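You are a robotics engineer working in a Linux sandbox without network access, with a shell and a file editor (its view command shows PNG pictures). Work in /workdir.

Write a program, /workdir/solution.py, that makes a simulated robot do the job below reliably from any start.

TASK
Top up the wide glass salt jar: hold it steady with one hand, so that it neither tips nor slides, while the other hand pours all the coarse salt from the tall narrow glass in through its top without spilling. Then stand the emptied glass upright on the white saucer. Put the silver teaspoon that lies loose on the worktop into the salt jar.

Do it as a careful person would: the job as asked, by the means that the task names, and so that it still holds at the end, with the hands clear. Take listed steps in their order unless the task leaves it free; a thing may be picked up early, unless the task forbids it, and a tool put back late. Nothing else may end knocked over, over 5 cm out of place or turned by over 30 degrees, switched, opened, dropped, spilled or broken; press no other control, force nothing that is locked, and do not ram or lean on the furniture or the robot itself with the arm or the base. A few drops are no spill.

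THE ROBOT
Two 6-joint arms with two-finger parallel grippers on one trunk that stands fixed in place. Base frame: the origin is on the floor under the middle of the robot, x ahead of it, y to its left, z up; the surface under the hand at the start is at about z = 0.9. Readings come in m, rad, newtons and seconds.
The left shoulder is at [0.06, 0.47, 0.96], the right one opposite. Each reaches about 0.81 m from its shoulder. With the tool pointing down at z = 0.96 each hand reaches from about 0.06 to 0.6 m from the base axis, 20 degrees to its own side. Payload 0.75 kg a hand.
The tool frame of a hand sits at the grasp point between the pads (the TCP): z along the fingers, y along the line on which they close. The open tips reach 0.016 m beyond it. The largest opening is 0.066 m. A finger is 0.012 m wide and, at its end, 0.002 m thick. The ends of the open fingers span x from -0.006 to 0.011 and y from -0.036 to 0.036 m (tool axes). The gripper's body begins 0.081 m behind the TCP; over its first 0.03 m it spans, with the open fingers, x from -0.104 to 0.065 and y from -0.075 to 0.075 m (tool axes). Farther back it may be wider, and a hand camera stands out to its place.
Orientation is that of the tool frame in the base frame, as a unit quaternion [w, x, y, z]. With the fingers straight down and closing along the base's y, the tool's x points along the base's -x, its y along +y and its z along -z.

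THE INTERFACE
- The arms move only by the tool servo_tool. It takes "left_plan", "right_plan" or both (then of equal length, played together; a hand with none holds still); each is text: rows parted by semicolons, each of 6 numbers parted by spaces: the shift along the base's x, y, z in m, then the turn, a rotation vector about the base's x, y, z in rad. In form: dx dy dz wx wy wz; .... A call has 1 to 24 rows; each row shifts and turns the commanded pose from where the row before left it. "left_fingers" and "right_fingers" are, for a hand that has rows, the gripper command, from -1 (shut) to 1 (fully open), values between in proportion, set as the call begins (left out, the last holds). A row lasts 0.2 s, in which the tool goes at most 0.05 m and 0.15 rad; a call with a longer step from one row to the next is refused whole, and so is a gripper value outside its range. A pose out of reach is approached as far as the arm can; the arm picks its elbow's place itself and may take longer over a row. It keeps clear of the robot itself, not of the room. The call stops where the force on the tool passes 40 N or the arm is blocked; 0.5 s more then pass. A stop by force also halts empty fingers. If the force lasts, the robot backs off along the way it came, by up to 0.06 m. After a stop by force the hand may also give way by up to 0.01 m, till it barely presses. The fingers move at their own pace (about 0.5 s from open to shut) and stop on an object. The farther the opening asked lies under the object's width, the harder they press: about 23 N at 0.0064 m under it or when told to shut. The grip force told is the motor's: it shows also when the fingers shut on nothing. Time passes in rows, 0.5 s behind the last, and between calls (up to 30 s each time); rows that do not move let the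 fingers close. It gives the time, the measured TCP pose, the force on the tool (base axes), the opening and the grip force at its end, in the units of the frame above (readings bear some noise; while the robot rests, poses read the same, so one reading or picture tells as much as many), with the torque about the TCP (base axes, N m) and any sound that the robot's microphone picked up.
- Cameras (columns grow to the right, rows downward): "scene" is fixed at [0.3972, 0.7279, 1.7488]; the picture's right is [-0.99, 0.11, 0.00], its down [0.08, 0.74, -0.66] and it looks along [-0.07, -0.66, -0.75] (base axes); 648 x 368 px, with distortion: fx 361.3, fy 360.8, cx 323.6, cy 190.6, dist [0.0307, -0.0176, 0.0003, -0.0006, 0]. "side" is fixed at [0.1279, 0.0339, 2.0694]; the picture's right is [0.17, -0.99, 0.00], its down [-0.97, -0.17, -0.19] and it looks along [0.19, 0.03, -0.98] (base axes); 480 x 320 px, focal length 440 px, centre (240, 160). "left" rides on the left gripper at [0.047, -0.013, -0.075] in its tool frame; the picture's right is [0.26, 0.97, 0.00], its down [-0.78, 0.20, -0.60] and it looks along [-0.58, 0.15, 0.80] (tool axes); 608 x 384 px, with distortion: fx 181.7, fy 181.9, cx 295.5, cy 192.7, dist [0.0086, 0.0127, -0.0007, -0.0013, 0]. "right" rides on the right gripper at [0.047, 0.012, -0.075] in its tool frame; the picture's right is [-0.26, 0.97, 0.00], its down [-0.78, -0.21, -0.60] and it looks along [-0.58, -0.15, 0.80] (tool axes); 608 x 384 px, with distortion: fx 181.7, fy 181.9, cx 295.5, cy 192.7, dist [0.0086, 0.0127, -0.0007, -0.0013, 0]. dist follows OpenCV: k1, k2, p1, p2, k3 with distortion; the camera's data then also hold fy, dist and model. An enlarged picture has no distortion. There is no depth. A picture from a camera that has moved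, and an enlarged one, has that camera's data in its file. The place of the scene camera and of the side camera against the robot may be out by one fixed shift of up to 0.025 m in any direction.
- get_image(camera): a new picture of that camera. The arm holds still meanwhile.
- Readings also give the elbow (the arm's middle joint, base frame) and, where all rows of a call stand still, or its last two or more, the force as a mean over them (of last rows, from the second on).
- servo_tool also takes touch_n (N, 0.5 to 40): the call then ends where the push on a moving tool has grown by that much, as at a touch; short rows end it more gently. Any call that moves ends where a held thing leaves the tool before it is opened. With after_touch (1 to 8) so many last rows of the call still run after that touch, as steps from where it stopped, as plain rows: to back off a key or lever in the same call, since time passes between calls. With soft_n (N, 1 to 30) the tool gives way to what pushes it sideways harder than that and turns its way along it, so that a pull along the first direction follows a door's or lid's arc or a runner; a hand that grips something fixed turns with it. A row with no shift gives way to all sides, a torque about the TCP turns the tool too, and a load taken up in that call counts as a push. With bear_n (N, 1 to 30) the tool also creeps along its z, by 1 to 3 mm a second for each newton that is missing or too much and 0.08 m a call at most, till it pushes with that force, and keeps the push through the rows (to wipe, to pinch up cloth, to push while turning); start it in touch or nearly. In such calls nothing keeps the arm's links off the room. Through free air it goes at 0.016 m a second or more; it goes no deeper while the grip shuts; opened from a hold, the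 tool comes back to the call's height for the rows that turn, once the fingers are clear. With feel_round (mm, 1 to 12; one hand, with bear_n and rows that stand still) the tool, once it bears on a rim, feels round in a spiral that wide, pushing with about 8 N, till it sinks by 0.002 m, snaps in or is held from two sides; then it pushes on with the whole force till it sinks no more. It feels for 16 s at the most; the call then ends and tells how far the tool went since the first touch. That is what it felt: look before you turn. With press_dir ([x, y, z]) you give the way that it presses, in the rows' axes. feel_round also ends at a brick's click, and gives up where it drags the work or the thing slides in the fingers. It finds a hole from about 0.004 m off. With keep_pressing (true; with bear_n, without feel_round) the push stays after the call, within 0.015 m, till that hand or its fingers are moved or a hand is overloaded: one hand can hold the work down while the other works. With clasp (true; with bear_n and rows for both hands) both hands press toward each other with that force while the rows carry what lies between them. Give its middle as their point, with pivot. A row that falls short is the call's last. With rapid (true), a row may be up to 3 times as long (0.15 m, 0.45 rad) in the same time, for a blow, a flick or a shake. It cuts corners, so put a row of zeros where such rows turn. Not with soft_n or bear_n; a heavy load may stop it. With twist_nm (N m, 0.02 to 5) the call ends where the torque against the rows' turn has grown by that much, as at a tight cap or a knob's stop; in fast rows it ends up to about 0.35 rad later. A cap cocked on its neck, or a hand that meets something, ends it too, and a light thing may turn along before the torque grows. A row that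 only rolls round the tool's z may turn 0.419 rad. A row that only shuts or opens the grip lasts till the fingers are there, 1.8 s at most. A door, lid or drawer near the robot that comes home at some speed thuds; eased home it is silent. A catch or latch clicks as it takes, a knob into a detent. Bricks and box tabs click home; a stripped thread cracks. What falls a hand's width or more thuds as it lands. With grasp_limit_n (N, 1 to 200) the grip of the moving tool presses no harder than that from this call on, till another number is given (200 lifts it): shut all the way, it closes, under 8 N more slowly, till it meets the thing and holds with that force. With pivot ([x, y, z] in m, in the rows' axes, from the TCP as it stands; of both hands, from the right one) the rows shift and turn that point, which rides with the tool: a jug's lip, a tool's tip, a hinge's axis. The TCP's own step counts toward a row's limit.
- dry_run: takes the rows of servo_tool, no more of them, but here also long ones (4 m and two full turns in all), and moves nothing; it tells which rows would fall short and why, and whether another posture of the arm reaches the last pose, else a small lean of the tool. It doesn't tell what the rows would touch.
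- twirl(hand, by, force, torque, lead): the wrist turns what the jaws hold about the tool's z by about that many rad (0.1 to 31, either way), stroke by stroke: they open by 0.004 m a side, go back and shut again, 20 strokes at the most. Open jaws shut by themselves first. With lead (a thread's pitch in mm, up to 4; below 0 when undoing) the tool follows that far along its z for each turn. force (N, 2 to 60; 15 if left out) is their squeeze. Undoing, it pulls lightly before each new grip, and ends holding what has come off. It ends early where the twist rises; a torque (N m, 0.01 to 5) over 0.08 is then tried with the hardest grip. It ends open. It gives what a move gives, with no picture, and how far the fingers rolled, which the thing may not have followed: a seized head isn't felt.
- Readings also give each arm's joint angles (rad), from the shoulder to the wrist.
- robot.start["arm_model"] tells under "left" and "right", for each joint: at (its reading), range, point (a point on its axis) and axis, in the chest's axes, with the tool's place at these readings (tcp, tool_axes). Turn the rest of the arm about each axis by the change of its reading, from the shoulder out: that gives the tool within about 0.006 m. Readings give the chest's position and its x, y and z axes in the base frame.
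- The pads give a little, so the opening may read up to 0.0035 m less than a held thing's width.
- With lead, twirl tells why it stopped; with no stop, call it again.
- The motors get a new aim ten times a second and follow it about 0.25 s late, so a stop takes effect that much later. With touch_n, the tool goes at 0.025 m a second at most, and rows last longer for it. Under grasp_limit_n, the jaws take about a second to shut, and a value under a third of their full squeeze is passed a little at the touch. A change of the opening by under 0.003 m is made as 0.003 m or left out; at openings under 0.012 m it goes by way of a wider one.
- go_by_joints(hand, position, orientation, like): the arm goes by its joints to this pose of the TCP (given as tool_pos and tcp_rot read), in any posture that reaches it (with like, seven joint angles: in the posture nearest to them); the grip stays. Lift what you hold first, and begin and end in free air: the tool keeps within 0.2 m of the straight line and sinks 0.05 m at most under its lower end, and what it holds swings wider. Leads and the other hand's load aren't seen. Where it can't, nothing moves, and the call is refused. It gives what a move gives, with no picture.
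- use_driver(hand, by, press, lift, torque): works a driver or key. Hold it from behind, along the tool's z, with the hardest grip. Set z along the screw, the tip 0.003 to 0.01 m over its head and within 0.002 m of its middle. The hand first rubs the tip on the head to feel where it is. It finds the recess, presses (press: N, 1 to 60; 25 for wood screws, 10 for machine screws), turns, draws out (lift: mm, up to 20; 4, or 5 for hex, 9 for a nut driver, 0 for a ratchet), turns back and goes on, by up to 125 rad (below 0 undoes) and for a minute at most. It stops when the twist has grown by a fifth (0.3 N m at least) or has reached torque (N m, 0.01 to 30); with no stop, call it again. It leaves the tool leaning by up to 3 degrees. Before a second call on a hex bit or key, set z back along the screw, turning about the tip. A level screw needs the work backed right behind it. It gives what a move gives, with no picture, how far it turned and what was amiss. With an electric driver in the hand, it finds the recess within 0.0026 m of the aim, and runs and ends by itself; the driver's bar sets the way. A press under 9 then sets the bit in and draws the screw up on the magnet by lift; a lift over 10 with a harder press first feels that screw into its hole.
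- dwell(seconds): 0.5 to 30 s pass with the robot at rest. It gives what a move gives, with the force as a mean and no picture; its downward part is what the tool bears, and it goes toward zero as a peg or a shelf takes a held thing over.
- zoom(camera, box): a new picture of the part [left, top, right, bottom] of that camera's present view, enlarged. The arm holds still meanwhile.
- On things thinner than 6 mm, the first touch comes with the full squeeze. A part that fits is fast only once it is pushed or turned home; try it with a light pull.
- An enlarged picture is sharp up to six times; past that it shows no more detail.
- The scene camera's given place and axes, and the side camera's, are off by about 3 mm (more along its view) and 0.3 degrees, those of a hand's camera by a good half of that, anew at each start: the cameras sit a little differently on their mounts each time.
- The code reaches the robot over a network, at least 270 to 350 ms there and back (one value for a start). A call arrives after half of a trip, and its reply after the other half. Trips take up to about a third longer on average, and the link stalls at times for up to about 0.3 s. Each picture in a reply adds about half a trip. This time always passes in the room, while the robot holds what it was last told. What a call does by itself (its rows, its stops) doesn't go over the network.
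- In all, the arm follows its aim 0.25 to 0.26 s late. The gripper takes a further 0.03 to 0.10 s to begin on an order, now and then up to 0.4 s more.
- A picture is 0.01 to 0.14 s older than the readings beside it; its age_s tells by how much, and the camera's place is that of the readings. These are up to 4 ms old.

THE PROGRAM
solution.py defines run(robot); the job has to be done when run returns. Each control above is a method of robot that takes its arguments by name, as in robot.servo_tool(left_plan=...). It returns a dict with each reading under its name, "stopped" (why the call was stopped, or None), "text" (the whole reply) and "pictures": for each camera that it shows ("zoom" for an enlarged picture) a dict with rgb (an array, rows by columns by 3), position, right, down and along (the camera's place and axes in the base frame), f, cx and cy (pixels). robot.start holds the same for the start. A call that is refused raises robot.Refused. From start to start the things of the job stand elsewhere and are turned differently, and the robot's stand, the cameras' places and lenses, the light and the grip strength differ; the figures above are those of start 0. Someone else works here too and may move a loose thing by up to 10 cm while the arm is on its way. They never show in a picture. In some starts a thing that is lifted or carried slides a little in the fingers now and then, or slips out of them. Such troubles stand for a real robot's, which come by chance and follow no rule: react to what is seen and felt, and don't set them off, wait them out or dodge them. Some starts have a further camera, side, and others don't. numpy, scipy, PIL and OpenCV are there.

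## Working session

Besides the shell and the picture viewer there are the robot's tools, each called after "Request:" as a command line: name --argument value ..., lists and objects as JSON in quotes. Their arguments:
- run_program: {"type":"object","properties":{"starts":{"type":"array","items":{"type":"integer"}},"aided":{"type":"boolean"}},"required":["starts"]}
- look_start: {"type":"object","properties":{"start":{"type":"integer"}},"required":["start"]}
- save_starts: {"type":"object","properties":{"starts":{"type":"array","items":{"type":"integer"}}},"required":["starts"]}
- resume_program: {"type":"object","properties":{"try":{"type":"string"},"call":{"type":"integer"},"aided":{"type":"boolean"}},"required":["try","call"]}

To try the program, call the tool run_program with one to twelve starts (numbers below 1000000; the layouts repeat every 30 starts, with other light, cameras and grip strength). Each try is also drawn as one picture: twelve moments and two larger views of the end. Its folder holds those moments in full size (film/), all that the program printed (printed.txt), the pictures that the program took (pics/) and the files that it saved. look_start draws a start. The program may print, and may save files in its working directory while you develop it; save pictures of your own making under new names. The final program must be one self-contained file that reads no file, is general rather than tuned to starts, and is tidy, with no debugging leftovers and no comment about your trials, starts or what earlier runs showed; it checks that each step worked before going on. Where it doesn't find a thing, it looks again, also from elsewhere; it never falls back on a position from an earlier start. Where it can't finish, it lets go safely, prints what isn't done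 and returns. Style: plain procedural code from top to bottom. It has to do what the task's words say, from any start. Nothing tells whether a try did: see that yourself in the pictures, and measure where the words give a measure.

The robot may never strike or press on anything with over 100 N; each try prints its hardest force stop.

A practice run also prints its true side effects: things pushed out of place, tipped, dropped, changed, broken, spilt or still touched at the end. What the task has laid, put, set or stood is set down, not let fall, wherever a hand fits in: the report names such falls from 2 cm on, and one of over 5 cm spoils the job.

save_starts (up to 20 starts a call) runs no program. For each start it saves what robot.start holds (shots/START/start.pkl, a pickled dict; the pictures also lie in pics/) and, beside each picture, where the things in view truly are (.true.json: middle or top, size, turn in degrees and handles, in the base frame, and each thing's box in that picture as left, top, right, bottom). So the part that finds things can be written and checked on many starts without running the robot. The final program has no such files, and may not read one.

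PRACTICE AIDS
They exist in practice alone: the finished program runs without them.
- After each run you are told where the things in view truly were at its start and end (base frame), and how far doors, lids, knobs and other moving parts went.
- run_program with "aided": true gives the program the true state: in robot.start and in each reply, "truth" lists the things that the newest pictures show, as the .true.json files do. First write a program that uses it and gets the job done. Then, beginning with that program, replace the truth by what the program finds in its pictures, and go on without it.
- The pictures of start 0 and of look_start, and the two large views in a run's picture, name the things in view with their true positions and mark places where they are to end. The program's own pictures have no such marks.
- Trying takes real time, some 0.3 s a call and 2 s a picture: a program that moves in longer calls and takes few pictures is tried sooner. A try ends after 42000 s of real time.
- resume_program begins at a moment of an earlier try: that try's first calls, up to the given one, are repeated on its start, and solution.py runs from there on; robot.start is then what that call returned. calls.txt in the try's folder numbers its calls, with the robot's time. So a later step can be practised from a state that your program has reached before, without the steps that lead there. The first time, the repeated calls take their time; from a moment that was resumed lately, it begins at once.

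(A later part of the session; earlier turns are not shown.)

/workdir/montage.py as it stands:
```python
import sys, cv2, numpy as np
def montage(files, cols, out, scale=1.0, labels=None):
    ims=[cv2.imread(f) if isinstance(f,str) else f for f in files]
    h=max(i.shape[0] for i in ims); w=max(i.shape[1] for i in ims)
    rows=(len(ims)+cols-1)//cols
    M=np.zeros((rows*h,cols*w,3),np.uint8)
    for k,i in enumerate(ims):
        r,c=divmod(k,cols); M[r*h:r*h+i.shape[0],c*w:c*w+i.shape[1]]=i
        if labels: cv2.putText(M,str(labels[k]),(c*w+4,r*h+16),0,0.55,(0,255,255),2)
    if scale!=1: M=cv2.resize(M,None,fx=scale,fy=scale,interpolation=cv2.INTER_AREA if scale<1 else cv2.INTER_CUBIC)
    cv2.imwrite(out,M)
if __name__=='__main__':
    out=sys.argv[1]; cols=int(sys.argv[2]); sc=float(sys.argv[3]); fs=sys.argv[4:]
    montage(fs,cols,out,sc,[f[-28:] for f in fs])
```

Request:
run_program --starts '[0]' --aided true

```text
start 0: the program ran to its end; ended at 9 s after 14 calls; force stops 0; side effects: none; picture: runs/003_start0/film.png
truly, at the start (base frame, m): salt jar middle [0.339, 0.022, 0.959], turned -59.0 degrees; beer glass middle [0.536, -0.022, 0.963], turned -98.0 degrees; saucer middle [0.522, -0.162, 0.907], turned -23.0 degrees; long teaspoon middle [0.554, 0.359, 0.904], turned -125.0 degrees; washer start button middle [0.25, 0.434, 0.776], slid to -0.0 (shut 0.0, open 0.002); washer spin speed button middle [0.25, 0.528, 0.776], slid to -0.0 (shut 0.0, open 0.002); washer extra rinse button middle [0.25, 0.562, 0.776], slid to -0.0 (shut 0.0, open 0.002); washer temperature button middle [0.25, 0.596, 0.776], slid to -0.0 (shut 0.0, open 0.002); saucepan middle [0.501, -0.752, 0.967], turned 75.0 degrees; washer programme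 dial middle [0.242, 0.691, 0.793], turned to 0.0 degrees (shut 0.0, open 270.0)
truly, at the end (base frame, m): salt jar middle [0.339, 0.022, 0.959], turned -59.0 degrees; beer glass middle [0.536, -0.022, 0.963], turned -98.0 degrees; saucer middle [0.522, -0.162, 0.907], turned -23.0 degrees; long teaspoon middle [0.554, 0.359, 0.904], turned -125.0 degrees; washer start button middle [0.25, 0.434, 0.776], slid to -0.0 (shut 0.0, open 0.002); washer spin speed button middle [0.25, 0.528, 0.776], slid to -0.0 (shut 0.0, open 0.002); washer extra rinse button middle [0.25, 0.562, 0.776], slid to -0.0 (shut 0.0, open 0.002); washer temperature button middle [0.25, 0.596, 0.776], slid to -0.0 (shut 0.0, open 0.002); washer programme dial middle [0.242, 0.691, 0.793], turned to 0.0 degrees (shut 0.0, open 270.0)
truly, parts that move: washer start button slides from 0 (shut) to 2 (open) mm: -0 at the start, -0 to -0 on the way, -0 at the end; washer spin speed button slides from 0 (shut) to 2 (open) mm: -0 at the start, -0 to -0 on the way, -0 at the end; washer extra rinse button slides from 0 (shut) to 2 (open) mm: -0 at the start, -0 to -0 on the way, -0 at the end; washer temperature button slides from 0 (shut) to 2 (open) mm: -0 at the start, -0 to -0 on the way, -0 at the end; washer programme dial turns from 0 (shut) to 270 (open) degrees: 0 at the start, 0 to 0 on the way, 0 at the end
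119], 'yaw': -59.0, 'tilt': 0, 'foot_top_z': [0.9, 1.019]}, {'name': 'beer glass', 'centre': [0.536, -0.022, 0.963], 'size': [0.062, 0.062, 0.125], 'yaw': -98.0, 'tilt': 0, 'foot_top_z': [0.9, 1.025]}, {'name': 'saucer', 'centre': [0.522, -0.162, 0.907], 'size': [0.124, 0.124, 0.014], 'yaw': -23.0, 'tilt': 0, 'foot_top_z': [0.9, 0.914]}, {'name': 'long teaspoon', 'centre': [0.554, 0.359, 0.904], 'size': [0.135, 0.028, 0.009], 'yaw': -125.0, 'tilt': 0, 'foot_top_z': [0.9, 0.909]}, {'name': 'washer start button', 'centre': [0.25, 0.434, 0.776], 'handles': [[0.248, 0.434, 0.776]], 'moves': 'slides', 'axis': [1.0, 0.0, 0.0], 'now': -0.0, 'shut_open': [0.0, 0.002]}, {'name': 'washer spin speed button', 'centre': [0.25, 0.528, 0.776], 'handles': [[0.248, 0.528, 0.776]], 'moves': 'slides', 'axis': [1.0, 0.0, 0.0], 'now': -0.0, 'shut_open': [0.0, 0.002]}, {'name': 'washer extra rinse button', 'centre': [0.25, 0.562, 0.776], 'handles': [[0.248, 0.562, 0.776]], 'moves': 'slides', 'axis': [1.0, 0.0, 0.0], 'now': -0.0, 'shut_open': [0.0, 0.002]}, {'name': 'washer temperature button', 'centre': [0.25, 0.596, 0.776], 'handles': [[0.248, 0.596, 0.776]], 'moves': 'slides', 'axis': [1.0, 0.0, 0.0], 'now': -0.0, 'shut_open': [0.0, 0.002]}, {'name': 'washer programme dial', 'centre': [0.242, 0.691, 0.793], 'handles': [[0.237, 0.691, 0.793]], 'moves': 'turns', 'axis': [1.0, 0.0, 0.0], 'pivot': [0.254, 0.691, 0.793], 'now': 0.0, 'shut_open': [0.0, 270.0]}], 'pictures': {}}
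{'position': array([ 0.2121, -0.2981,  1.1808]), 'right': array([0.1855, 0.9647, 0.1869]), 'down': array([ 0.1143, -0.21  ,  0.971 ]), 'along': array([ 0.976 , -0.1587, -0.1493]), 'f': 466.9, 'cx': 292.0, 'cy': 236.9, 'age_s': 0.03, 'rgb': (384, 608, 3)}
{'position': array([0.1279, 0.0339, 2.0694]), 'right': array([ 0.1722, -0.9851,  0.    ]), 'down': array([-0.9665, -0.1689, -0.1931]), 'along': array([ 0.1902,  0.0332, -0.9812]), 'f': 439.6, 'cx': 240.0, 'cy': 160.0, 'age_s': 0.027, 'rgb': (320, 480, 3)}
{'position': array([0.3972, 0.7279, 1.7488]), 'right': array([-0.9941,  0.1089,  0.    ]), 'down': array([ 0.0813,  0.7428, -0.6646]), 'along': array([-0.0723, -0.6606, -0.7472]), 'f': 365.9, 'cx': 322.9, 'cy': 192.4, 'age_s': 0.024, 'rgb': (372, 648, 3)}
{'position': array([0.3972, 0.7279, 1.7488]), 'right': array([-0.9941,  0.1089,  0.    ]), 'down': array([ 0.0813,  0.7428, -0.6646]), 'along': array([-0.0723, -0.6606, -0.7472]), 'f': 367.5, 'cx': 311.3, 'cy': 192.6, 'age_s': 0.025, 'rgb': (372, 648, 3)}
```

```bash
cd /workdir; ls -R runs/003_start0; cat runs/003_start0/printed.txt | cut -c1-900; cat runs/003_start0/calls.txt
```

```text
runs/003_start0:
calls.txt
film
film.png
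pics
printed.txt
solution.py

runs/003_start0/film:
00_0s.png
01_0s.png
02_0s.png
03_6s.png
04_6s.png
05_6s.png
06_6s.png
07_6s.png
08_6s.png
09_9s.png
10_9s.png
11_9s.png

runs/003_start0/pics:
000_left.json
000_left.png
000_right.json
000_right.png
000_scene.json
000_scene.png
000_side.json
000_side.png
001_zoom.json
001_zoom.png
002_zoom.json
002_zoom.png
003_zoom.json
003_zoom.png
004_zoom.json
004_zoom.png
005_zoom.json
005_zoom.png
006_zoom.json
006_zoom.png
007_zoom.json
007_zoom.png
010_right.json
010_right.png
012_zoom.json
012_zoom.png
013_zoom.json
013_zoom.png
014_zoom.json
014_zoom.png
015_zoom.json
015_zoom.png
['Refused', 'start']
dict_keys(['stopped', 'text', 'time', 'left_tool_pos', 'left_tcp_rot', 'left_contact_force', 'left_ft_torque', 'left_opening', 'left_finger_force', 'left_joint angles', 'left_elbow', 'right_tool_pos', 'right_tcp_rot', 'right_contact_force', 'right_ft_torque', 'right_opening', 'right_finger_force', 'right_joint angles', 'right_elbow', 'chest position', 'chest axes', 'truth', 'pictures', 'arm_model'])
[{'name': 'salt jar', 'centre': [0.339, 0.022, 0.959], 'size': [0.126, 0.126, 0.119], 'yaw': -59.0, 'tilt': 0, 'foot_top_z': [0.9, 1.019]}, {'name': 'beer glass', 'centre': [0.536, -0.022, 0.963], 'size': [0.062, 0.062, 0.125], 'yaw': -98.0, 'tilt': 0, 'foot_top_z': [0.9, 1.025]}, {'name': 'saucer', 'centre': [0.522, -0.162, 0.907], 'size': [0.124, 0.124, 0.014], 'yaw': -23.0, 'tilt': 0, 'foot_top_z': [0.9, 0.914]}, {'name': 'long teaspoon', 'centre': [0.554, 0.359, 0.904], 'size': [0.135, 0.028, 0.009], 'yaw': -125.0, 'tilt': 0, 'foot_top_z': [0.9, 0.909]}, {'name': 'washer start button', 'centre': [0.25, 0.434, 0.776], 'handles': [[0.248, 0.434, 0.776]], 'moves': 'slides', 'axis': [1.0, 0.0, 0.0], 'now': -0.0, 'shut_open': [0.0, 0.002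]}, {'name': 'washer spin speed button', 'centre': [0.25, 0.528, 0.776], 'handles': [[0.248, 0.528, 0.776]], 'moves': 'slides', 'axis': [1.0, 0.0, 0.0], '
scene [280, 160, 350, 220] 1.1070148944854736 {'position': array([0.3972, 0.7279, 1.7488]), 'right': array([-0.9941,  0.1089,  0.    ]), 'down': array([ 0.0813,  0.7428, -0.6646]), 'along': array([-0.0723, -0.6606, -0.7472]), 'f': 2239.0, 'cx': 377.2, 'cy': 189.7, 'age_s': 0.025, 'rgb': (372, 648, 3)} None
scene [215, 150, 285, 210] 1.1103806495666504 {'position': array([0.3972, 0.7279, 1.7488]), 'right': array([-0.9941,  0.1089,  0.    ]), 'down': array([ 0.0813,  0.7428, -0.6646]), 'along': array([-0.0723, -0.6606, -0.7472]), 'f': 2239.0, 'cx': 778.8, 'cy': 251.7, 'age_s': 0.017, 'rgb': (372, 648, 3)} None
scene [205, 285, 285, 350] 1.0192139148712158 {'position': array([0.3972, 0.7279, 1.7488]), 'right': array([-0.9941,  0.1089,  0.    ]), 'down': array([ 0.0813,  0.7428, -0.6646]), 'along': array([-0.0723, -0.6606, -0.7472]), 'f': 2077.4, 'cx': 773.0, 'cy': -540.4, 'age_s': 0.028, 'rgb': (372, 648, 3)} None
side [228, 130, 300, 195] 1.186011552810669 {'position': array([0.1279, 0.0339, 2.0694]), 'right': array([ 0.1722, -0.9851,  0.    ]), 'down': array([-0.9665, -0.1689, -0.1931]), 'along': array([ 0.1902,  0.0332, -0.9812]), 'f': 2164.2, 'cx': 121.8, 'cy': 147.7, 'age_s': 0.038, 'rgb': (320, 480, 3)} None
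side [262, 68, 322, 118] 1.0487463474273682 {'position': array([0.1279, 0.0339, 2.0694]), 'right': array([ 0.1722, -0.9851,  0.    ]), 'down': array([-0.9665, -0.1689, -0.1931]), 'along': array([ 0.1902,  0.0332, -0.9812]), 'f': 2813.4, 'cx': -92.8, 'cy': 588.8, 'age_s': 0.03, 'rgb': (320, 480, 3)} None
side [305, 88, 370, 142] 0.9169583320617676 {'position': array([0.1279, 0.0339, 2.0694]), 'right': array([ 0.1722, -0.9851,  0.    ]), 'down': array([-0.9665, -0.1689, -0.1931]), 'along': array([ 0.1902,  0.0332, -0.9812]), 'f': 2605.0, 'cx': -337.8, 'cy': 426.7, 'age_s': 0.025, 'rgb': (320, 480, 3)} None
side [130, 52, 190, 100] 0.8747928142547607 {'position': array([0.1279, 0.0339, 2.0694]), 'right': array([ 0.1722, -0.9851,  0.    ]), 'down': array([-0.9665, -0.1689, -0.1931]), 'along': array([ 0.1902,  0.0332, -0.9812]), 'f': 2930.6, 'cx': 773.3, 'cy': 720.0, 'age_s': 0.016, 'rgb': (320, 480, 3)} None
6.67 times; it has an f, cx and cy of its own
3.012193441390991 dict_keys(['stopped', 'text', 'time', 'left_tool_pos', 'left_tcp_rot', 'left_contact_force', 'left_ft_torque', 'left_opening', 'left_finger_force', 'left_joint angles', 'left_elbow', 'right_tool_pos', 'right_tcp_rot', 'right_contact_force', 'right_ft_torque', 'right_opening', 'right_finger_force', 'right_joint angles', 'right_elbow', "right joints allow a turn about the tool's z of", 'chest position', 'chest axes', 'truth', 'pictures']) time: 5.7
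left_tool_pos: [0.3004, 0.4704, 1.1584]
left_tcp_rot: [-0.003, 0.001, 1.0, -0.001]
left_contact_force: [-0.3, 0.0, -0.6]
left_ft_torque: [0.02, -0.17, 0.02]
left_opening: 0.066
left_finger_force: 0.1
left_joint angles: [-0.002, -0.337, 0.0, 1.585, 0.002, 1.901, -0.005]
left_elbow: [0.0169, 0.47, 1.2632]
right_tool_pos: [0.2976, -0.3117, 1.1611]
right_tcp_rot: [0.386, 0.005, 0.923, 0.0]
right_contact_force: [1.7, -0.4, 8.0]
right_ft_torque: [-0.19, 0.34, -0.19]
right_opening: 0.066
right_finger_force: 0.1
right_joint angles: [1.03, -0.562, 0.0, 1.946, -0.677, 1.342, 1.054]
right_elbow: [0.004, -0.5638, 1.246]
right joints allow a turn about the tool's z of: [1.92, -4.014]
chest position: [0.0001, 0.0, 0.9601]
chest axes: [[1.0, 0.0, 0.0], [0.0, 1.0, 0.0], [0.0, 0.0, 1.0]] []
dict_keys(['stopped', 'text', 'taken', 'truth', 'pictures']) taken
{'stopped': None, 'text': 'right hand would fall short: row 2 (row 2: the arm is stretched; short by 0.319 m and 0.0 rad; no clear posture reaches the last pose from here)', 'right hand would fall short': 'row 2 (row 2: the arm is stretched; short by 0.319 m and 0.0 rad; no clear posture reaches the last pose from here)', 'truth': [{'name': 'salt jar', 'centre': [0.339, 0.022, 0.959], 'size': [0.126, 0.126, 0.119], 'yaw': -59.0, 'tilt': 0, 'foot_top_z': [0.9, 1.019]}, {'name': 'beer glass', 'centre': [0.536, -0.022, 0.963], 'size': [0.062, 0.062, 0.125], 'yaw': -98.0, 'tilt': 0, 'foot_top_z': [0.9, 1.025]}, {'name': 'saucer', 'centre': [0.522, -0.162, 0.907], 'size': [0.124, 0.124, 0.014], 'yaw': -23.0, 'tilt': 0, 'foot_top_z': [0.9, 0.914]}, {'name': 'long teaspoon', 'centre': [0.554, 0.359, 0.904], 'size': [0.135, 0.028, 0.009], 'yaw': -125.0, 'tilt': 0, 'foot_top_z': [0.9, 0.909]}, {'
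{'position': array([ 0.2121, -0.2981,  1.1808]), 'right': array([0.1855, 0.9647, 0.1869]), 'down': array([ 0.1143, -0.21  ,  0.971 ]), 'along': array([ 0.976 , -0.1587, -0.1493]), 'f': 466.9, 'cx': 292.0, 'cy': 236.9, 'age_s': 0.03, 'rgb': (384, 608, 3)}
{'position': array([0.1279, 0.0339, 2.0694]), 'right': array([ 0.1722, -0.9851,  0.    ]), 'down': array([-0.9665, -0.1689, -0.1931]), 'along': array([ 0.1902,  0.0332, -0.9812]), 'f': 439.6, 'cx': 240.0, 'cy': 160.0, 'age_s': 0.027, 'rgb': (320, 480, 3)}
{'position': array([0.3972, 0.7279, 1.7488]), 'right': array([-0.9941,  0.1089,  0.    ]), 'down': array([ 0.0813,  0.7428, -0.6646]), 'along': array([-0.0723, -0.6606, -0.7472]), 'f': 365.9, 'cx': 322.9, 'cy': 192.4, 'age_s': 0.024, 'rgb': (372, 648, 3)}
{'position': array([0.3972, 0.7279, 1.7488]), 'right': array([-0.9941,  0.1089,  0.    ]), 'down': array([ 0.0813,  0.7428, -0.6646]), 'along': array([-0.0723, -0.6606, -0.7472]), 'f': 367.5, 'cx': 311.3, 'cy': 192.6, 'age_s': 0.025, 'rgb': (372, 648, 3)}
1 0.2 s zoom
2 0.7 s zoom
3 1.2 s zoom
4 1.7 s zoom
5 2.2 s zoom
6 2.6 s zoom
7 3.1 s zoom
8 5.7 s servo_tool
9 6.1 s get_image
10 6.6 s dry_run
11 6.9 s zoom
12 7.3 s zoom
13 7.8 s zoom
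14 8.3 s zoom
```

View /workdir/runs/003_start0/film.png

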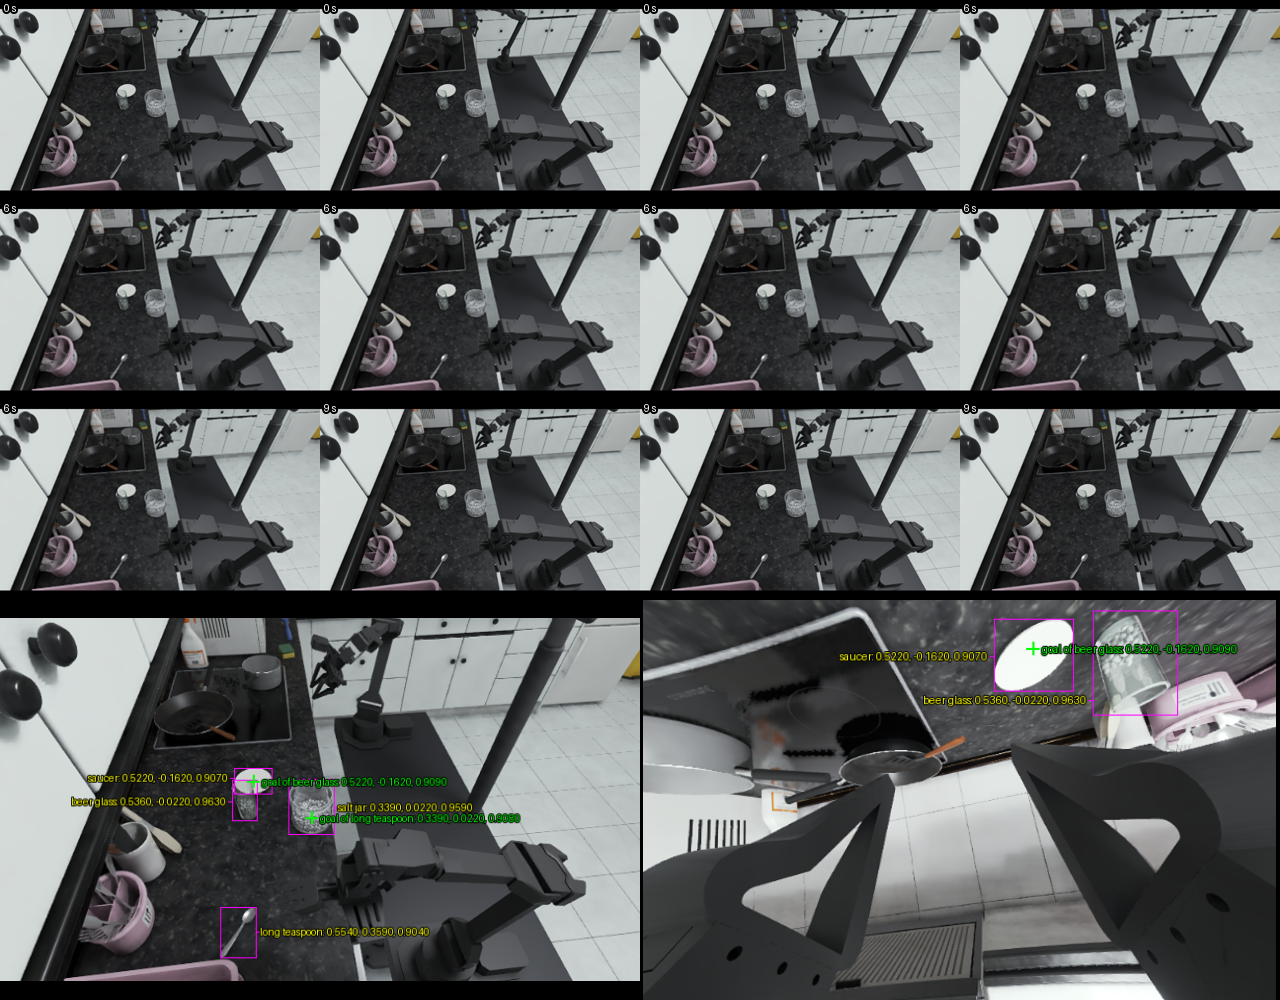

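```bash
cd /workdir; python3 montage.py v/m1.png 3 1 runs/003_start0/pics/00[1-7]_zoom.png runs/003_start0/pics/010_right.png runs/003_start0/pics/012_zoom.png
```

```text
(no output)
```

View /workdir/v/m1.png

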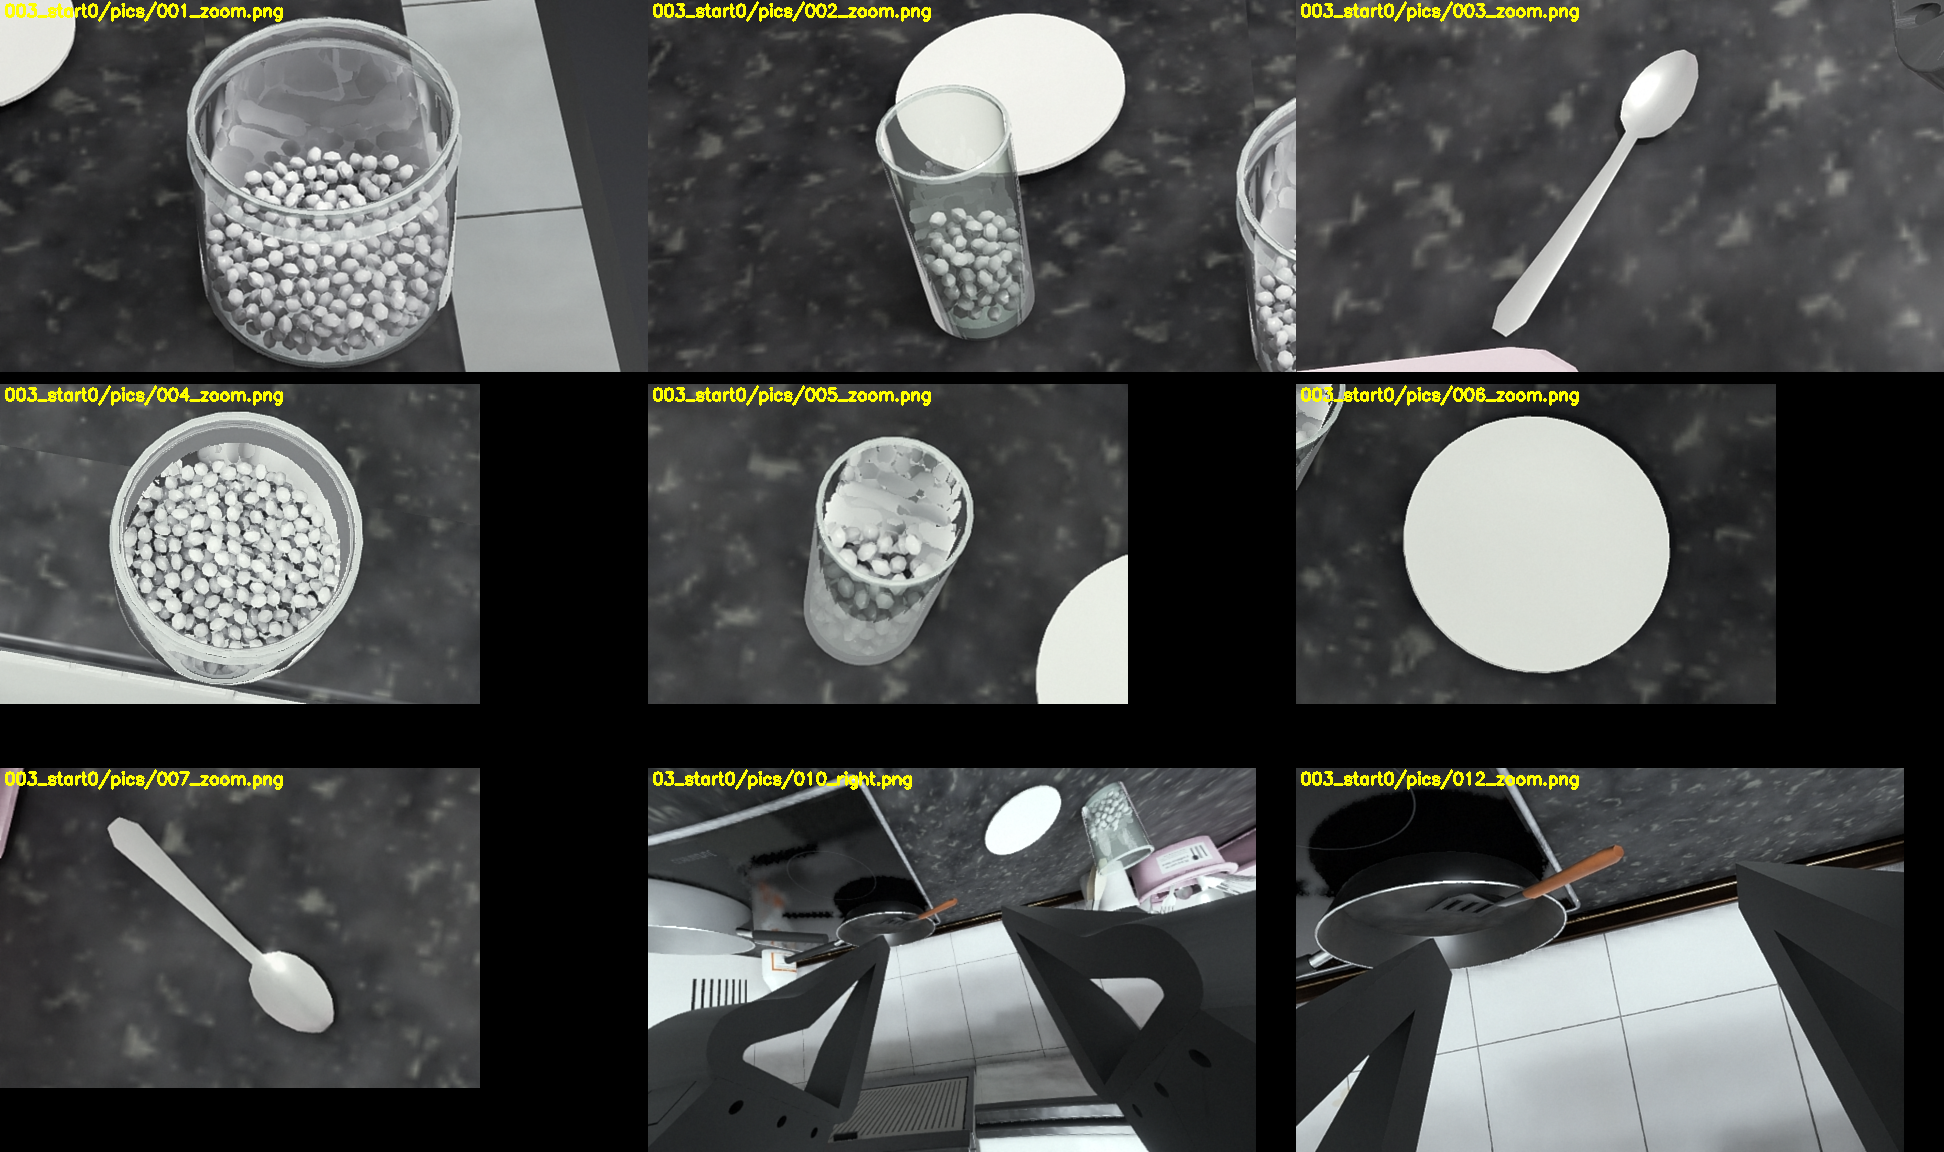

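```bash
cd /workdir; mkdir -p dev; cat > dev/kin.py <<'E'
import numpy as np, cv2, pickle, json, time
from scipy.spatial.transform import Rotation as Rot
UP,FORE,HAND,BEND=0.3058,0.3001,0.1997,0.1962
SH={'left':np.array([0.06,0.47,0.96]),'right':np.array([0.06,-0.47,0.96])}
SG={'left':-1,'right':1}
def rz(a): c,s=np.cos(a),np.sin(a); return np.array([[c,-s,0],[s,c,0],[0,0,1.]])
def ry(a): c,s=np.cos(a),np.sin(a); return np.array([[c,0,s],[0,1,0],[-s,0,c]])
def rx(a): c,s=np.cos(a),np.sin(a); return np.array([[1,0,0],[0,c,-s],[0,s,c]])
def fk(h,q):
    g=SG[h]; q0,q1,_,q3,q4,q5,q6=q
    R0=rz(g*q0); e=SH[h]+R0@ry(q1+BEND)@[0,0,UP]
    R3=R0@ry(q1+q3); w=e+R3@[0,0,FORE]
    R=R3@rz(g*q4)@ry(q5)@rz(g*q6)
    return w+R@[0,0,HAND],R
def ik(h,p,R):
    g=SG[h]; w=p-R[:,2]*HAND-SH[h]
    a=np.arctan2(w[1],w[0]); r=np.hypot(w[0],w[1]); d=np.linalg.norm(w)
    if d>UP+FORE: return None
    el=np.arctan2(r,w[2])
    u=el-np.arccos((UP**2+d*d-FORE**2)/(2*UP*d)); f=el+np.arccos((FORE**2+d*d-UP**2)/(2*FORE*d))
    M=(rz(a)@ry(f)).T@R
    q5=np.arccos(np.clip(M[2,2],-1,1)); q4=np.arctan2(M[1,2],M[0,2]); q6=np.arctan2(M[2,1],-M[2,0])
    return np.array([g*a,u-BEND,0,f-u+BEND,g*q4,q5,g*q6])
def quatR(q): return Rot.from_quat([q[1],q[2],q[3],q[0]]).as_matrix()
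def toolR(az,pitch,roll=0):
    return rz(np.radians(az))@ry(np.radians(90+pitch))@rz(np.radians(roll))
def pose(r,h): return np.array(r[h+'_tool_pos']),quatR(r[h+'_tcp_rot'])
def camR(p): return np.array([p['right'],p['down'],p['along']],float).T
def project(p,X):
    c=(np.asarray(X,float)-p['position'])@camR(p)
    x=c[...,0]/c[...,2]; y=c[...,1]/c[...,2]
    if 'dist' in p:
        k1,k2,p1,p2,k3=p['dist']; r2=x*x+y*y; s=1+r2*(k1+r2*(k2+r2*k3))
        x,y=x*s+2*p1*x*y+p2*(r2+2*x*x),y*s+p1*(r2+2*y*y)+2*p2*x*y
    return np.stack([p['f']*x+p['cx'],p.get('fy',p['f'])*y+p['cy']],-1)
E
cat > dev/exp_common.py <<'E'
LOG=[]; CMD={}; LAST={}
def call(robot,name,**k):
    r=getattr(robot,name)(**k)
    LOG.append((name,k,r,{h:(CMD[h][0].copy(),CMD[h][1].copy()) for h in CMD}))
    if 'time' in r: LAST.update(r)
    return r
def goto(robot,goals,step=0.04,turn=0.13,**kw):
    n=1
    D={}
    for h,(p,R) in goals.items():
        dp=np.asarray(p)-CMD[h][0]; dw=Rot.from_matrix(R@CMD[h][1].T).as_rotvec(); D[h]=np.r_[dp,dw]
        n=max(n,int(np.ceil(np.linalg.norm(dp)/step)),int(np.ceil(np.linalg.norm(dw)/turn)))
    for h,(p,R) in goals.items(): CMD[h]=(np.asarray(p,float),R)
    left=n
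    while left:
        m=min(left,24); left-=m
        r=call(robot,'servo_tool',**{h+'_plan':';'.join([' '.join('%.6f'%v for v in D[h]/n)]*m) for h in D},**kw)
        if r['stopped']: print('STOP',r['stopped']); break
    for h in goals:
        p,R=pose(r,h)
        print(h,'t',r['time'],'err',np.round((p-CMD[h][0])*1000,1),np.round(np.degrees(Rot.from_matrix(R@CMD[h][1].T).as_rotvec()),1),'q',r[h+'_joint angles'],'F',r[h+'_contact_force'])
    return r
def zoom_at(robot,cam,X,half):
    p=robot.start['pictures'][cam]; u=project(p,X); d=(np.asarray(X)-p['position'])@p['along']; s=half*p['f']/d
    H,W=p['rgb'].shape[:2]
    b=[max(0,u[0]-s),max(0,u[1]-s),min(W,u[0]+s),min(H,u[1]+s)]
    if b[2]-b[0]<10 or b[3]-b[1]<10: return None
    return call(robot,'zoom',camera=cam,box=[int(round(v)) for v in b])
def begin(robot):
    for h in SH: CMD[h]=pose(robot.start,h)
    LOG.append(('start',{},robot.start,dict(CMD)))
def end(): pickle.dump(LOG,open('log.pkl','wb'))
E
cat > dev/exp2.py <<'E'
def run(robot):
    begin(robot)
    T={t['name']:t for t in robot.start['truth']}
    for cam in ('side','scene'):
        for y in (-0.3,0,0.3): zoom_at(robot,cam,[0.46,y,0.9],0.22)
        for n in ('salt jar','beer glass','saucer','long teaspoon'): zoom_at(robot,cam,T[n]['centre'],0.095)
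    for i in range(3):
        goto(robot,{h:CMD[h] for h in SH})
    P=[([0.30,0.47,1.16],0,90,0),([0.35,0.35,1.12],0,90,0),([0.45,0.28,1.12],0,90,0),([0.35,0.35,1.12],0,90,0),([0.35,0.35,1.12],0,90,60),([0.35,0.35,1.12],0,90,-60),
       ([0.35,0.30,1.12],-45,70,0),([0.42,0.2,1.12],-45,60,0),([0.42,0.2,1.12],-80,50,0),([0.45,0.25,1.06],-70,40,0),([0.45,0.25,1.06],-70,30,40),([0.45,0.25,1.06],-70,30,90),
       ([0.45,0.25,1.06],-70,40,0),([0.42,0.3,1.0],-30,65,0),([0.42,0.3,1.06],0,60,0),([0.42,0.3,1.06],20,45,0),([0.35,0.35,1.12],0,90,0),([0.30,0.47,1.16],0,90,0)]
    for p,az,pi,ro in P:
        goto(robot,{'left':(p,toolR(az,pi,ro)),'right':([p[0],-p[1],p[2]],toolR(-az,pi,-ro))})
        for h in SH: call(robot,'get_image',camera=h)
        if (az,pi,ro) in ((-70,30,90),(-70,40,0),(0,90,60)):
            for cam in ('side','scene'):
                for h in SH: zoom_at(robot,cam,CMD[h][0]-CMD[h][1][:,2]*0.09,0.14)
    end()
E
cat dev/kin.py dev/exp_common.py dev/exp2.py > solution.py
python3 - <<'E'
import sys; sys.path.insert(0,'dev')
from kin import *
d=pickle.load(open('shots/0/start.pkl','rb'))
for h in SH:
    print(fk(h,d[h+'_joint angles'])[0], pose(d,h)[0], ik(h,*pose(d,h)).round(3))
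print(fk('right',[1.03, -0.562, 0.0, 1.946, -0.677, 1.342, 1.054]), quatR([0.386, 0.005, 0.923, 0.0]))
P=[([0.30,0.47,1.16],0,90,0),([0.35,0.35,1.12],0,90,0),([0.45,0.28,1.12],0,90,0),([0.35,0.35,1.12],0,90,0),([0.35,0.35,1.12],0,90,60),([0.35,0.35,1.12],0,90,-60),
       ([0.35,0.30,1.12],-45,70,0),([0.42,0.2,1.12],-45,60,0),([0.42,0.2,1.12],-80,50,0),([0.45,0.25,1.06],-70,40,0),([0.45,0.25,1.06],-70,30,40),([0.45,0.25,1.06],-70,30,90),
       ([0.45,0.25,1.06],-70,40,0),([0.42,0.3,1.0],-30,65,0),([0.42,0.3,1.06],0,60,0),([0.42,0.3,1.06],20,45,0),([0.35,0.35,1.12],0,90,0),([0.30,0.47,1.16],0,90,0)]
for p,az,pi,ro in P: print(ik('left',np.array(p),toolR(az,pi,ro)).round(2))
E
```

```text
[0.30020686 0.47010259 1.15827729] [0.3005 0.4703 1.1584] [-0.003 -0.337  0.     1.584  0.002  1.9   -0.004]
[ 0.30020535 -0.47085823  1.15827729] [ 0.3003 -0.4706  1.1583] [-1.000e-03 -3.380e-01  0.000e+00  1.585e+00 -2.000e-03  1.900e+00
  0.000e+00]
(array([ 0.29735934, -0.3114111 ,  1.16074757]), array([[-0.70378362,  0.00716851,  0.71037823],
       [ 0.0079786 ,  0.99996578, -0.00218624],
       [-0.7103696 ,  0.00412918, -0.70381673]])) [[-0.70224087  0.00922124  0.71187971]
 [ 0.00922124  0.99995005 -0.00385634]
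 [-0.71187971  0.00385634 -0.70229082]]
[-0.   -0.34  0.    1.58 -0.    1.9  -0.  ]
[ 0.39 -0.13  0.    1.52 -0.    1.75  0.39]
[ 0.45  0.31  0.    0.95 -0.    1.88  0.45]
[ 0.39 -0.13  0.    1.52 -0.    1.75  0.39]
[ 0.39 -0.13  0.    1.52 -0.    1.75 -0.65]
[ 0.39 -0.13  0.    1.52 -0.    1.75  1.44]
[ 0.47 -0.28  0.    1.71  0.11  1.38 -0.32]
[ 0.6  -0.02  0.    1.49  0.1   1.16 -0.2 ]
[ 0.4   0.03  0.    1.5   0.6   1.25 -1.08]
[ 0.22 -0.02  0.    1.83  0.89  0.98 -1.39]
[ 0.17 -0.02  0.    1.94  1.16  0.96 -2.34]
[ 0.17 -0.02  0.    1.94  1.16  0.96  3.07]
[ 0.22 -0.02  0.    1.83  0.89  0.98 -1.39]
[ 0.42 -0.11  0.    1.96  0.06  0.85 -0.13]
[ 0.58 -0.16  0.    1.84 -0.32  1.04  0.68]
[ 0.77 -0.12  0.    1.91 -0.79  1.1   1.4 ]
[ 0.39 -0.13  0.    1.52 -0.    1.75  0.39]
[-0.   -0.34  0.    1.58 -0.    1.9  -0.  ]
```

Request:
run_program --starts '[0,13]' --aided true

```text
start 0: the program ran to its end; ended at 75 s after 87 calls; force stops 0; side effects: none; picture: runs/004_start0/film.png
truly, at the start (base frame, m): salt jar middle [0.339, 0.022, 0.959], turned -59.0 degrees; beer glass middle [0.536, -0.022, 0.963], turned -98.0 degrees; saucer middle [0.522, -0.162, 0.907], turned -23.0 degrees; long teaspoon middle [0.554, 0.359, 0.904], turned -125.0 degrees; washer start button middle [0.25, 0.434, 0.776], slid to -0.0 (shut 0.0, open 0.002); washer spin speed button middle [0.25, 0.528, 0.776], slid to -0.0 (shut 0.0, open 0.002); washer extra rinse button middle [0.25, 0.562, 0.776], slid to -0.0 (shut 0.0, open 0.002); washer temperature button middle [0.25, 0.596, 0.776], slid to -0.0 (shut 0.0, open 0.002); saucepan middle [0.501, -0.752, 0.967], turned 75.0 degrees; washer programme dial middle [0.242, 0.691, 0.793], turned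 to 0.0 degrees (shut 0.0, open 270.0)
truly, at the end (base frame, m): salt jar middle [0.339, 0.022, 0.959], turned -59.0 degrees; beer glass middle [0.536, -0.022, 0.963], turned -98.0 degrees; saucer middle [0.522, -0.162, 0.907], turned -23.0 degrees; long teaspoon middle [0.554, 0.359, 0.904], turned -125.0 degrees; washer start button middle [0.25, 0.434, 0.776], slid to -0.0 (shut 0.0, open 0.002); washer spin speed button middle [0.25, 0.528, 0.776], slid to -0.0 (shut 0.0, open 0.002); washer extra rinse button middle [0.25, 0.562, 0.776], slid to -0.0 (shut 0.0, open 0.002); washer temperature button middle [0.25, 0.596, 0.776], slid to -0.0 (shut 0.0, open 0.002); saucepan middle [0.501, -0.752, 0.967], turned 75.0 degrees; washer programme dial middle [0.242, 0.691, 0.793], turned to 0.0 degrees (shut 0.0, open 270.0)
truly, parts that move: washer start button slides from 0 (shut) to 2 (open) mm: -0 at the start, -0 to -0 on the way, -0 at the end; washer spin speed button slides from 0 (shut) to 2 (open) mm: -0 at the start, -0 to -0 on the way, -0 at the end; washer extra rinse button slides from 0 (shut) to 2 (open) mm: -0 at the start, -0 to -0 on the way, -0 at the end; washer temperature button slides from 0 (shut) to 2 (open) mm: -0 at the start, -0 to -0 on the way, -0 at the end; washer programme dial turns from 0 (shut) to 270 (open) degrees: 0 at the start, 0 to 0 on the way, 0 at the end; dishwasher start button slides from 0 (shut) to 2 (open) mm: -0 at the start, -0 to -0 on the way, -0 at the end; tongs arm turns from 0 (shut) to 18 (open) degrees: 0.2 at the start, 0.2 to 0.2 on the way, 0.2 at the end; dishwasher half load button slides from 0 (shut) to 2 (open) mm: -0 at the start, -0 to -0 on the way, -0 at the end
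028, 0.0, 1.503, 0.103, 1.166, -0.202] F [-10.6, -9.0, -8.1]
left t 40.0 err [-2.5  1.5 -3.6] [0.1 0.3 0.4] q [0.401, 0.017, 0.0, 1.518, 0.604, 1.244, -1.08] F [-13.8, 3.4, -8.9]
right t 40.0 err [-2.3 -0.8 -3.2] [-0.1  0.4 -0.2] q [0.403, 0.019, 0.0, 1.513, 0.602, 1.248, -1.077] F [-14.5, -5.1, -8.4]
left t 42.5 err [  1.   -0.4 -11.9] [ 0.4  2.  -0.4] q [0.222, 0.012, 0.0, 1.829, 0.885, 0.99, -1.384] F [16.5, -3.5, 2.1]
right t 42.5 err [  2.3   2.5 -11.4] [-0.4  1.9  0.6] q [0.227, 0.019, 0.0, 1.819, 0.883, 0.991, -1.382] F [16.2, 3.9, 2.6]
left t 47.4 err [ 1.6 -0.3 -7.2] [ 0.2  1.3 -0.3] q [0.169, 0.0, 0.0, 1.93, 1.157, 0.969, -2.337] F [9.8, -4.1, 1.6]
right t 47.4 err [ 1.3  0.4 -9.7] [-0.1  1.5  0.4] q [0.171, 0.003, 0.0, 1.932, 1.159, 0.967, -2.337] F [12.1, 3.5, 0.4]
left t 50.6 err [-0.4  0.7 -9.2] [-1.6  8.4  3.6] q [0.169, 0.0, 0.0, 1.932, 1.143, 0.974, -3.056] F [-2.5, 0.1, -5.3]
right t 50.6 err [ -0.2  -0.9 -11.6] [ 1.4  8.6 -3.5] q [0.169, 0.003, 0.0, 1.932, 1.14, 0.974, -3.056] F [-3.4, -0.5, -8.5]
left t 57.0 err [-1.7  1.4 -5.7] [-2.   6.1  4.7] q [0.218, -0.01, 0.0, 1.843, 0.895, 0.983, -1.265] F [-8.0, 2.6, -5.9]
right t 57.0 err [-1.1 -1.  -5.5] [ 1.9  6.5 -4.8] q [0.218, -0.007, 0.0, 1.834, 0.888, 0.988, -1.253] F [-8.6, -2.0, -5.8]
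left t 62.2 err [ 1.3 -1.  -4.7] [-2.9  2.3  6.3] q [0.414, -0.096, 0.0, 1.962, 0.077, 0.853, -0.024] F [12.2, -4.8, 0.8]
right t 62.2 err [ 2.2  0.7 -3.8] [ 2.9  2.3 -6.5] q [0.412, -0.094, 0.0, 1.957, 0.075, 0.857, -0.021] F [10.4, 3.9, 1.0]
left t 64.9 err [ -0.8  -0.8 -12.7] [-2.7  1.6  6. ] q [0.579, -0.134, 0.0, 1.847, -0.316, 1.033, 0.803] F [1.4, 0.5, -8.3]
right t 64.9 err [ -0.1   0.5 -14.4] [ 2.9  1.6 -6.2] q [0.578, -0.133, 0.0, 1.852, -0.318, 1.026, 0.806] F [1.9, 0.3, -9.5]
left t 67.5 err [-1.  -0.9  4.3] [-5.6 -2.2  4.8] q [0.766, -0.134, 0.0, 1.908, -0.789, 1.094, 1.52] F [0.8, 0.8, 5.4]
right t 67.5 err [-0.5  1.1  4.2] [ 5.4 -1.9 -4.9] q [0.766, -0.131, 0.0, 1.902, -0.787, 1.098, 1.517] F [1.6, 0.1, 5.8]
left t 70.7 err [-1.8 -1.9  0.3] [-0.  -0.5  7.5] q [0.403, -0.141, 0.0, 1.529, -0.005, 1.747, 0.531] F [-11.8, 2.8, -10.1]
right t 70.7 err [-1.9  0.6 -0.9] [-0.1 -0.3 -7.3] q [0.398, -0.141, 0.0, 1.534, -0.003, 1.747, 0.525] F [-12.5, -5.4, -11.1]
left t 73.4 err [ 5.3 -2.4 -3.6] [-0.1  0.3  7.3] q [0.007, -0.321, 0.0, 1.578, 0.003, 1.894, 0.134] F [9.5, -0.2, 5.7]
right t 73.4 err [ 4.2  1.6 -3.2] [ 0.1  1.  -7.2] q [0.005, -0.319, 0.0, 1.574, 0.002, 1.904, 0.131] F [7.9, 0.6, 1.4]

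start 13: the program ran to its end; ended at 75 s after 87 calls; force stops 0; side effects: none; picture: runs/004_start13/film.png
truly, at the start (base frame, m): salt jar middle [0.393, 0.009, 0.959], turned -170.0 degrees; beer glass middle [0.588, -0.254, 0.963], turned 84.0 degrees; saucer middle [0.388, -0.363, 0.907], turned 114.0 degrees; long teaspoon middle [0.495, 0.273, 0.904], turned -164.0 degrees; washer spin speed button middle [0.25, 0.478, 0.776], slid to -0.0 (shut 0.0, open 0.002); washer extra rinse button middle [0.25, 0.512, 0.776], slid to -0.0 (shut 0.0, open 0.002); dishwasher start button middle [0.288, -0.359, 0.783], slid to -0.0 (shut 0.0, open 0.002); washer temperature button middle [0.25, 0.546, 0.776], slid to -0.0 (shut 0.0, open 0.002); washer start button middle [0.25, 0.384, 0.776], slid to -0.0 (shut 0.0, open 0.002); washer programme dial middle [0.242, 0.641, 0.793], turned to 0.0 degrees (shut 0.0, open 270.0)
truly, at the end (base frame, m): salt jar middle [0.393, 0.009, 0.959], turned -170.0 degrees; beer glass middle [0.588, -0.254, 0.963], turned 84.0 degrees; saucer middle [0.388, -0.363, 0.907], turned 114.0 degrees; long teaspoon middle [0.495, 0.273, 0.904], turned -164.0 degrees; washer spin speed button middle [0.25, 0.478, 0.776], slid to -0.0 (shut 0.0, open 0.002); washer extra rinse button middle [0.25, 0.512, 0.776], slid to -0.0 (shut 0.0, open 0.002); dishwasher start button middle [0.288, -0.359, 0.783], slid to -0.0 (shut 0.0, open 0.002); washer temperature button middle [0.25, 0.546, 0.776], slid to -0.0 (shut 0.0, open 0.002); washer start button middle [0.25, 0.384, 0.776], slid to -0.0 (shut 0.0, open 0.002); washer programme dial middle [0.242, 0.641, 0.793], turned to 0.0 degrees (shut 0.0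, open 270.0)
truly, parts that move: washer spin speed button slides from 0 (shut) to 2 (open) mm: -0 at the start, -0 to -0 on the way, -0 at the end; washer extra rinse button slides from 0 (shut) to 2 (open) mm: -0 at the start, -0 to -0 on the way, -0 at the end; dishwasher start button slides from 0 (shut) to 2 (open) mm: -0 at the start, -0 to -0 on the way, -0 at the end; washer temperature button slides from 0 (shut) to 2 (open) mm: -0 at the start, -0 to -0 on the way, -0 at the end; washer start button slides from 0 (shut) to 2 (open) mm: -0 at the start, -0 to -0 on the way, -0 at the end; washer programme dial turns from 0 (shut) to 270 (open) degrees: 0 at the start, 0 to 0 on the way, 0 at the end; dishwasher half load button slides from 0 (shut) to 2 (open) mm: -0 at the start, -0 to -0 on the way, -0 at the end; dishwasher power button slides from 0 (shut) to 2 (open) mm: -0 at the start, -0 to -0 on the way, -0 at the end
q [0.6, -0.033, 0.0, 1.511, 0.101, 1.161, -0.202] F [-11.3, -9.0, -7.4]
left t 39.8 err [-1.4  1.4 -3.5] [0.4 0.5 0.5] q [0.403, 0.021, 0.0, 1.51, 0.599, 1.248, -1.073] F [-12.3, 3.4, -7.8]
right t 39.8 err [-2.  -1.7 -3.3] [ 0.1  0.4 -0.3] q [0.4, 0.019, 0.0, 1.517, 0.607, 1.246, -1.082] F [-13.2, -4.4, -6.8]
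left t 42.3 err [  0.2   0.  -11.1] [ 0.5  1.8 -0.6] q [0.22, 0.01, 0.0, 1.827, 0.883, 0.993, -1.386] F [13.5, -2.4, 2.1]
right t 42.3 err [  1.4   0.3 -12. ] [-0.4  1.6  0.3] q [0.22, 0.014, 0.0, 1.827, 0.887, 0.99, -1.391] F [15.9, 3.6, 2.8]
left t 47.1 err [ 1.3  0.3 -7.1] [ 0.4  1.3 -0.3] q [0.171, -0.002, 0.0, 1.93, 1.15, 0.967, -2.332] F [8.7, -4.1, 1.1]
right t 47.1 err [ 1.9 -0.3 -6.7] [-0.2  1.   0.5] q [0.168, 0.002, 0.0, 1.929, 1.159, 0.97, -2.342] F [10.0, 4.0, 2.4]
left t 50.4 err [-0.6  0.5 -8.6] [-1.6  8.1  3.5] q [0.171, -0.003, 0.0, 1.932, 1.145, 0.972, -3.063] F [-2.8, 1.1, -4.8]
right t 50.4 err [  0.4  -1.3 -10.1] [ 1.3  8.4 -3.7] q [0.169, 0.0, 0.0, 1.93, 1.14, 0.972, -3.053] F [-0.5, -1.3, -5.6]
left t 56.7 err [-1.   1.3 -3.2] [-1.8  6.   4.8] q [0.218, -0.012, 0.0, 1.834, 0.888, 0.986, -1.258] F [-10.7, 2.2, -6.0]
right t 56.7 err [-1.  -2.  -6.3] [ 2.1  6.6 -4.7] q [0.215, -0.007, 0.0, 1.84, 0.895, 0.99, -1.262] F [-10.4, -2.3, -6.3]
left t 62.2 err [ 1.4  0.1 -4.8] [-2.7  2.3  6.6] q [0.414, -0.096, 0.0, 1.963, 0.07, 0.855, -0.016] F [9.1, -2.3, 0.3]
right t 62.2 err [ 1.6 -0.6 -4.9] [ 2.7  2.2 -6.7] q [0.412, -0.098, 0.0, 1.963, 0.072, 0.853, -0.017] F [12.9, 4.1, 1.5]
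left t 65.0 err [ -0.5  -0.5 -12.8] [-2.9  1.6  6. ] q [0.576, -0.136, 0.0, 1.848, -0.312, 1.03, 0.799] F [1.5, 0.2, -8.0]
right t 65.0 err [ -0.9  -0.3 -12.7] [ 2.8  1.6 -6.1] q [0.576, -0.136, 0.0, 1.848, -0.314, 1.031, 0.801] F [0.6, -1.8, -9.4]
left t 67.6 err [-0.6 -1.   3.2] [-5.5 -1.8  4.8] q [0.763, -0.133, 0.0, 1.908, -0.782, 1.091, 1.511] F [1.5, -0.1, 4.0]
right t 67.6 err [-0.4  0.4  4. ] [ 5.5 -2.3 -5. ] q [0.766, -0.134, 0.0, 1.908, -0.791, 1.094, 1.522] F [1.5, 0.4, 5.0]
left t 71.2 err [-1.2  0.   0.2] [-0.1 -0.1  7.5] q [0.394, -0.14, 0.0, 1.527, 0.002, 1.751, 0.522] F [-9.2, 3.6, -9.3]
right t 71.2 err [-1.9  0.9  0.8] [ 0.  -0.1 -7.3] q [0.396, -0.138, 0.0, 1.525, 0.0, 1.754, 0.524] F [-12.5, -4.1, -11.0]
left t 73.7 err [ 4.5 -1.9 -2.1] [-0.2  0.6  7.1] q [0.003, -0.321, 0.0, 1.573, 0.005, 1.901, 0.129] F [8.8, 0.1, 4.4]
right t 73.7 err [ 5.6  2.4 -3.3] [ 0.1  0.9 -7.2] q [0.005, -0.316, 0.0, 1.573, 0.005, 1.901, 0.133] F [7.0, 0.7, 0.6]
```

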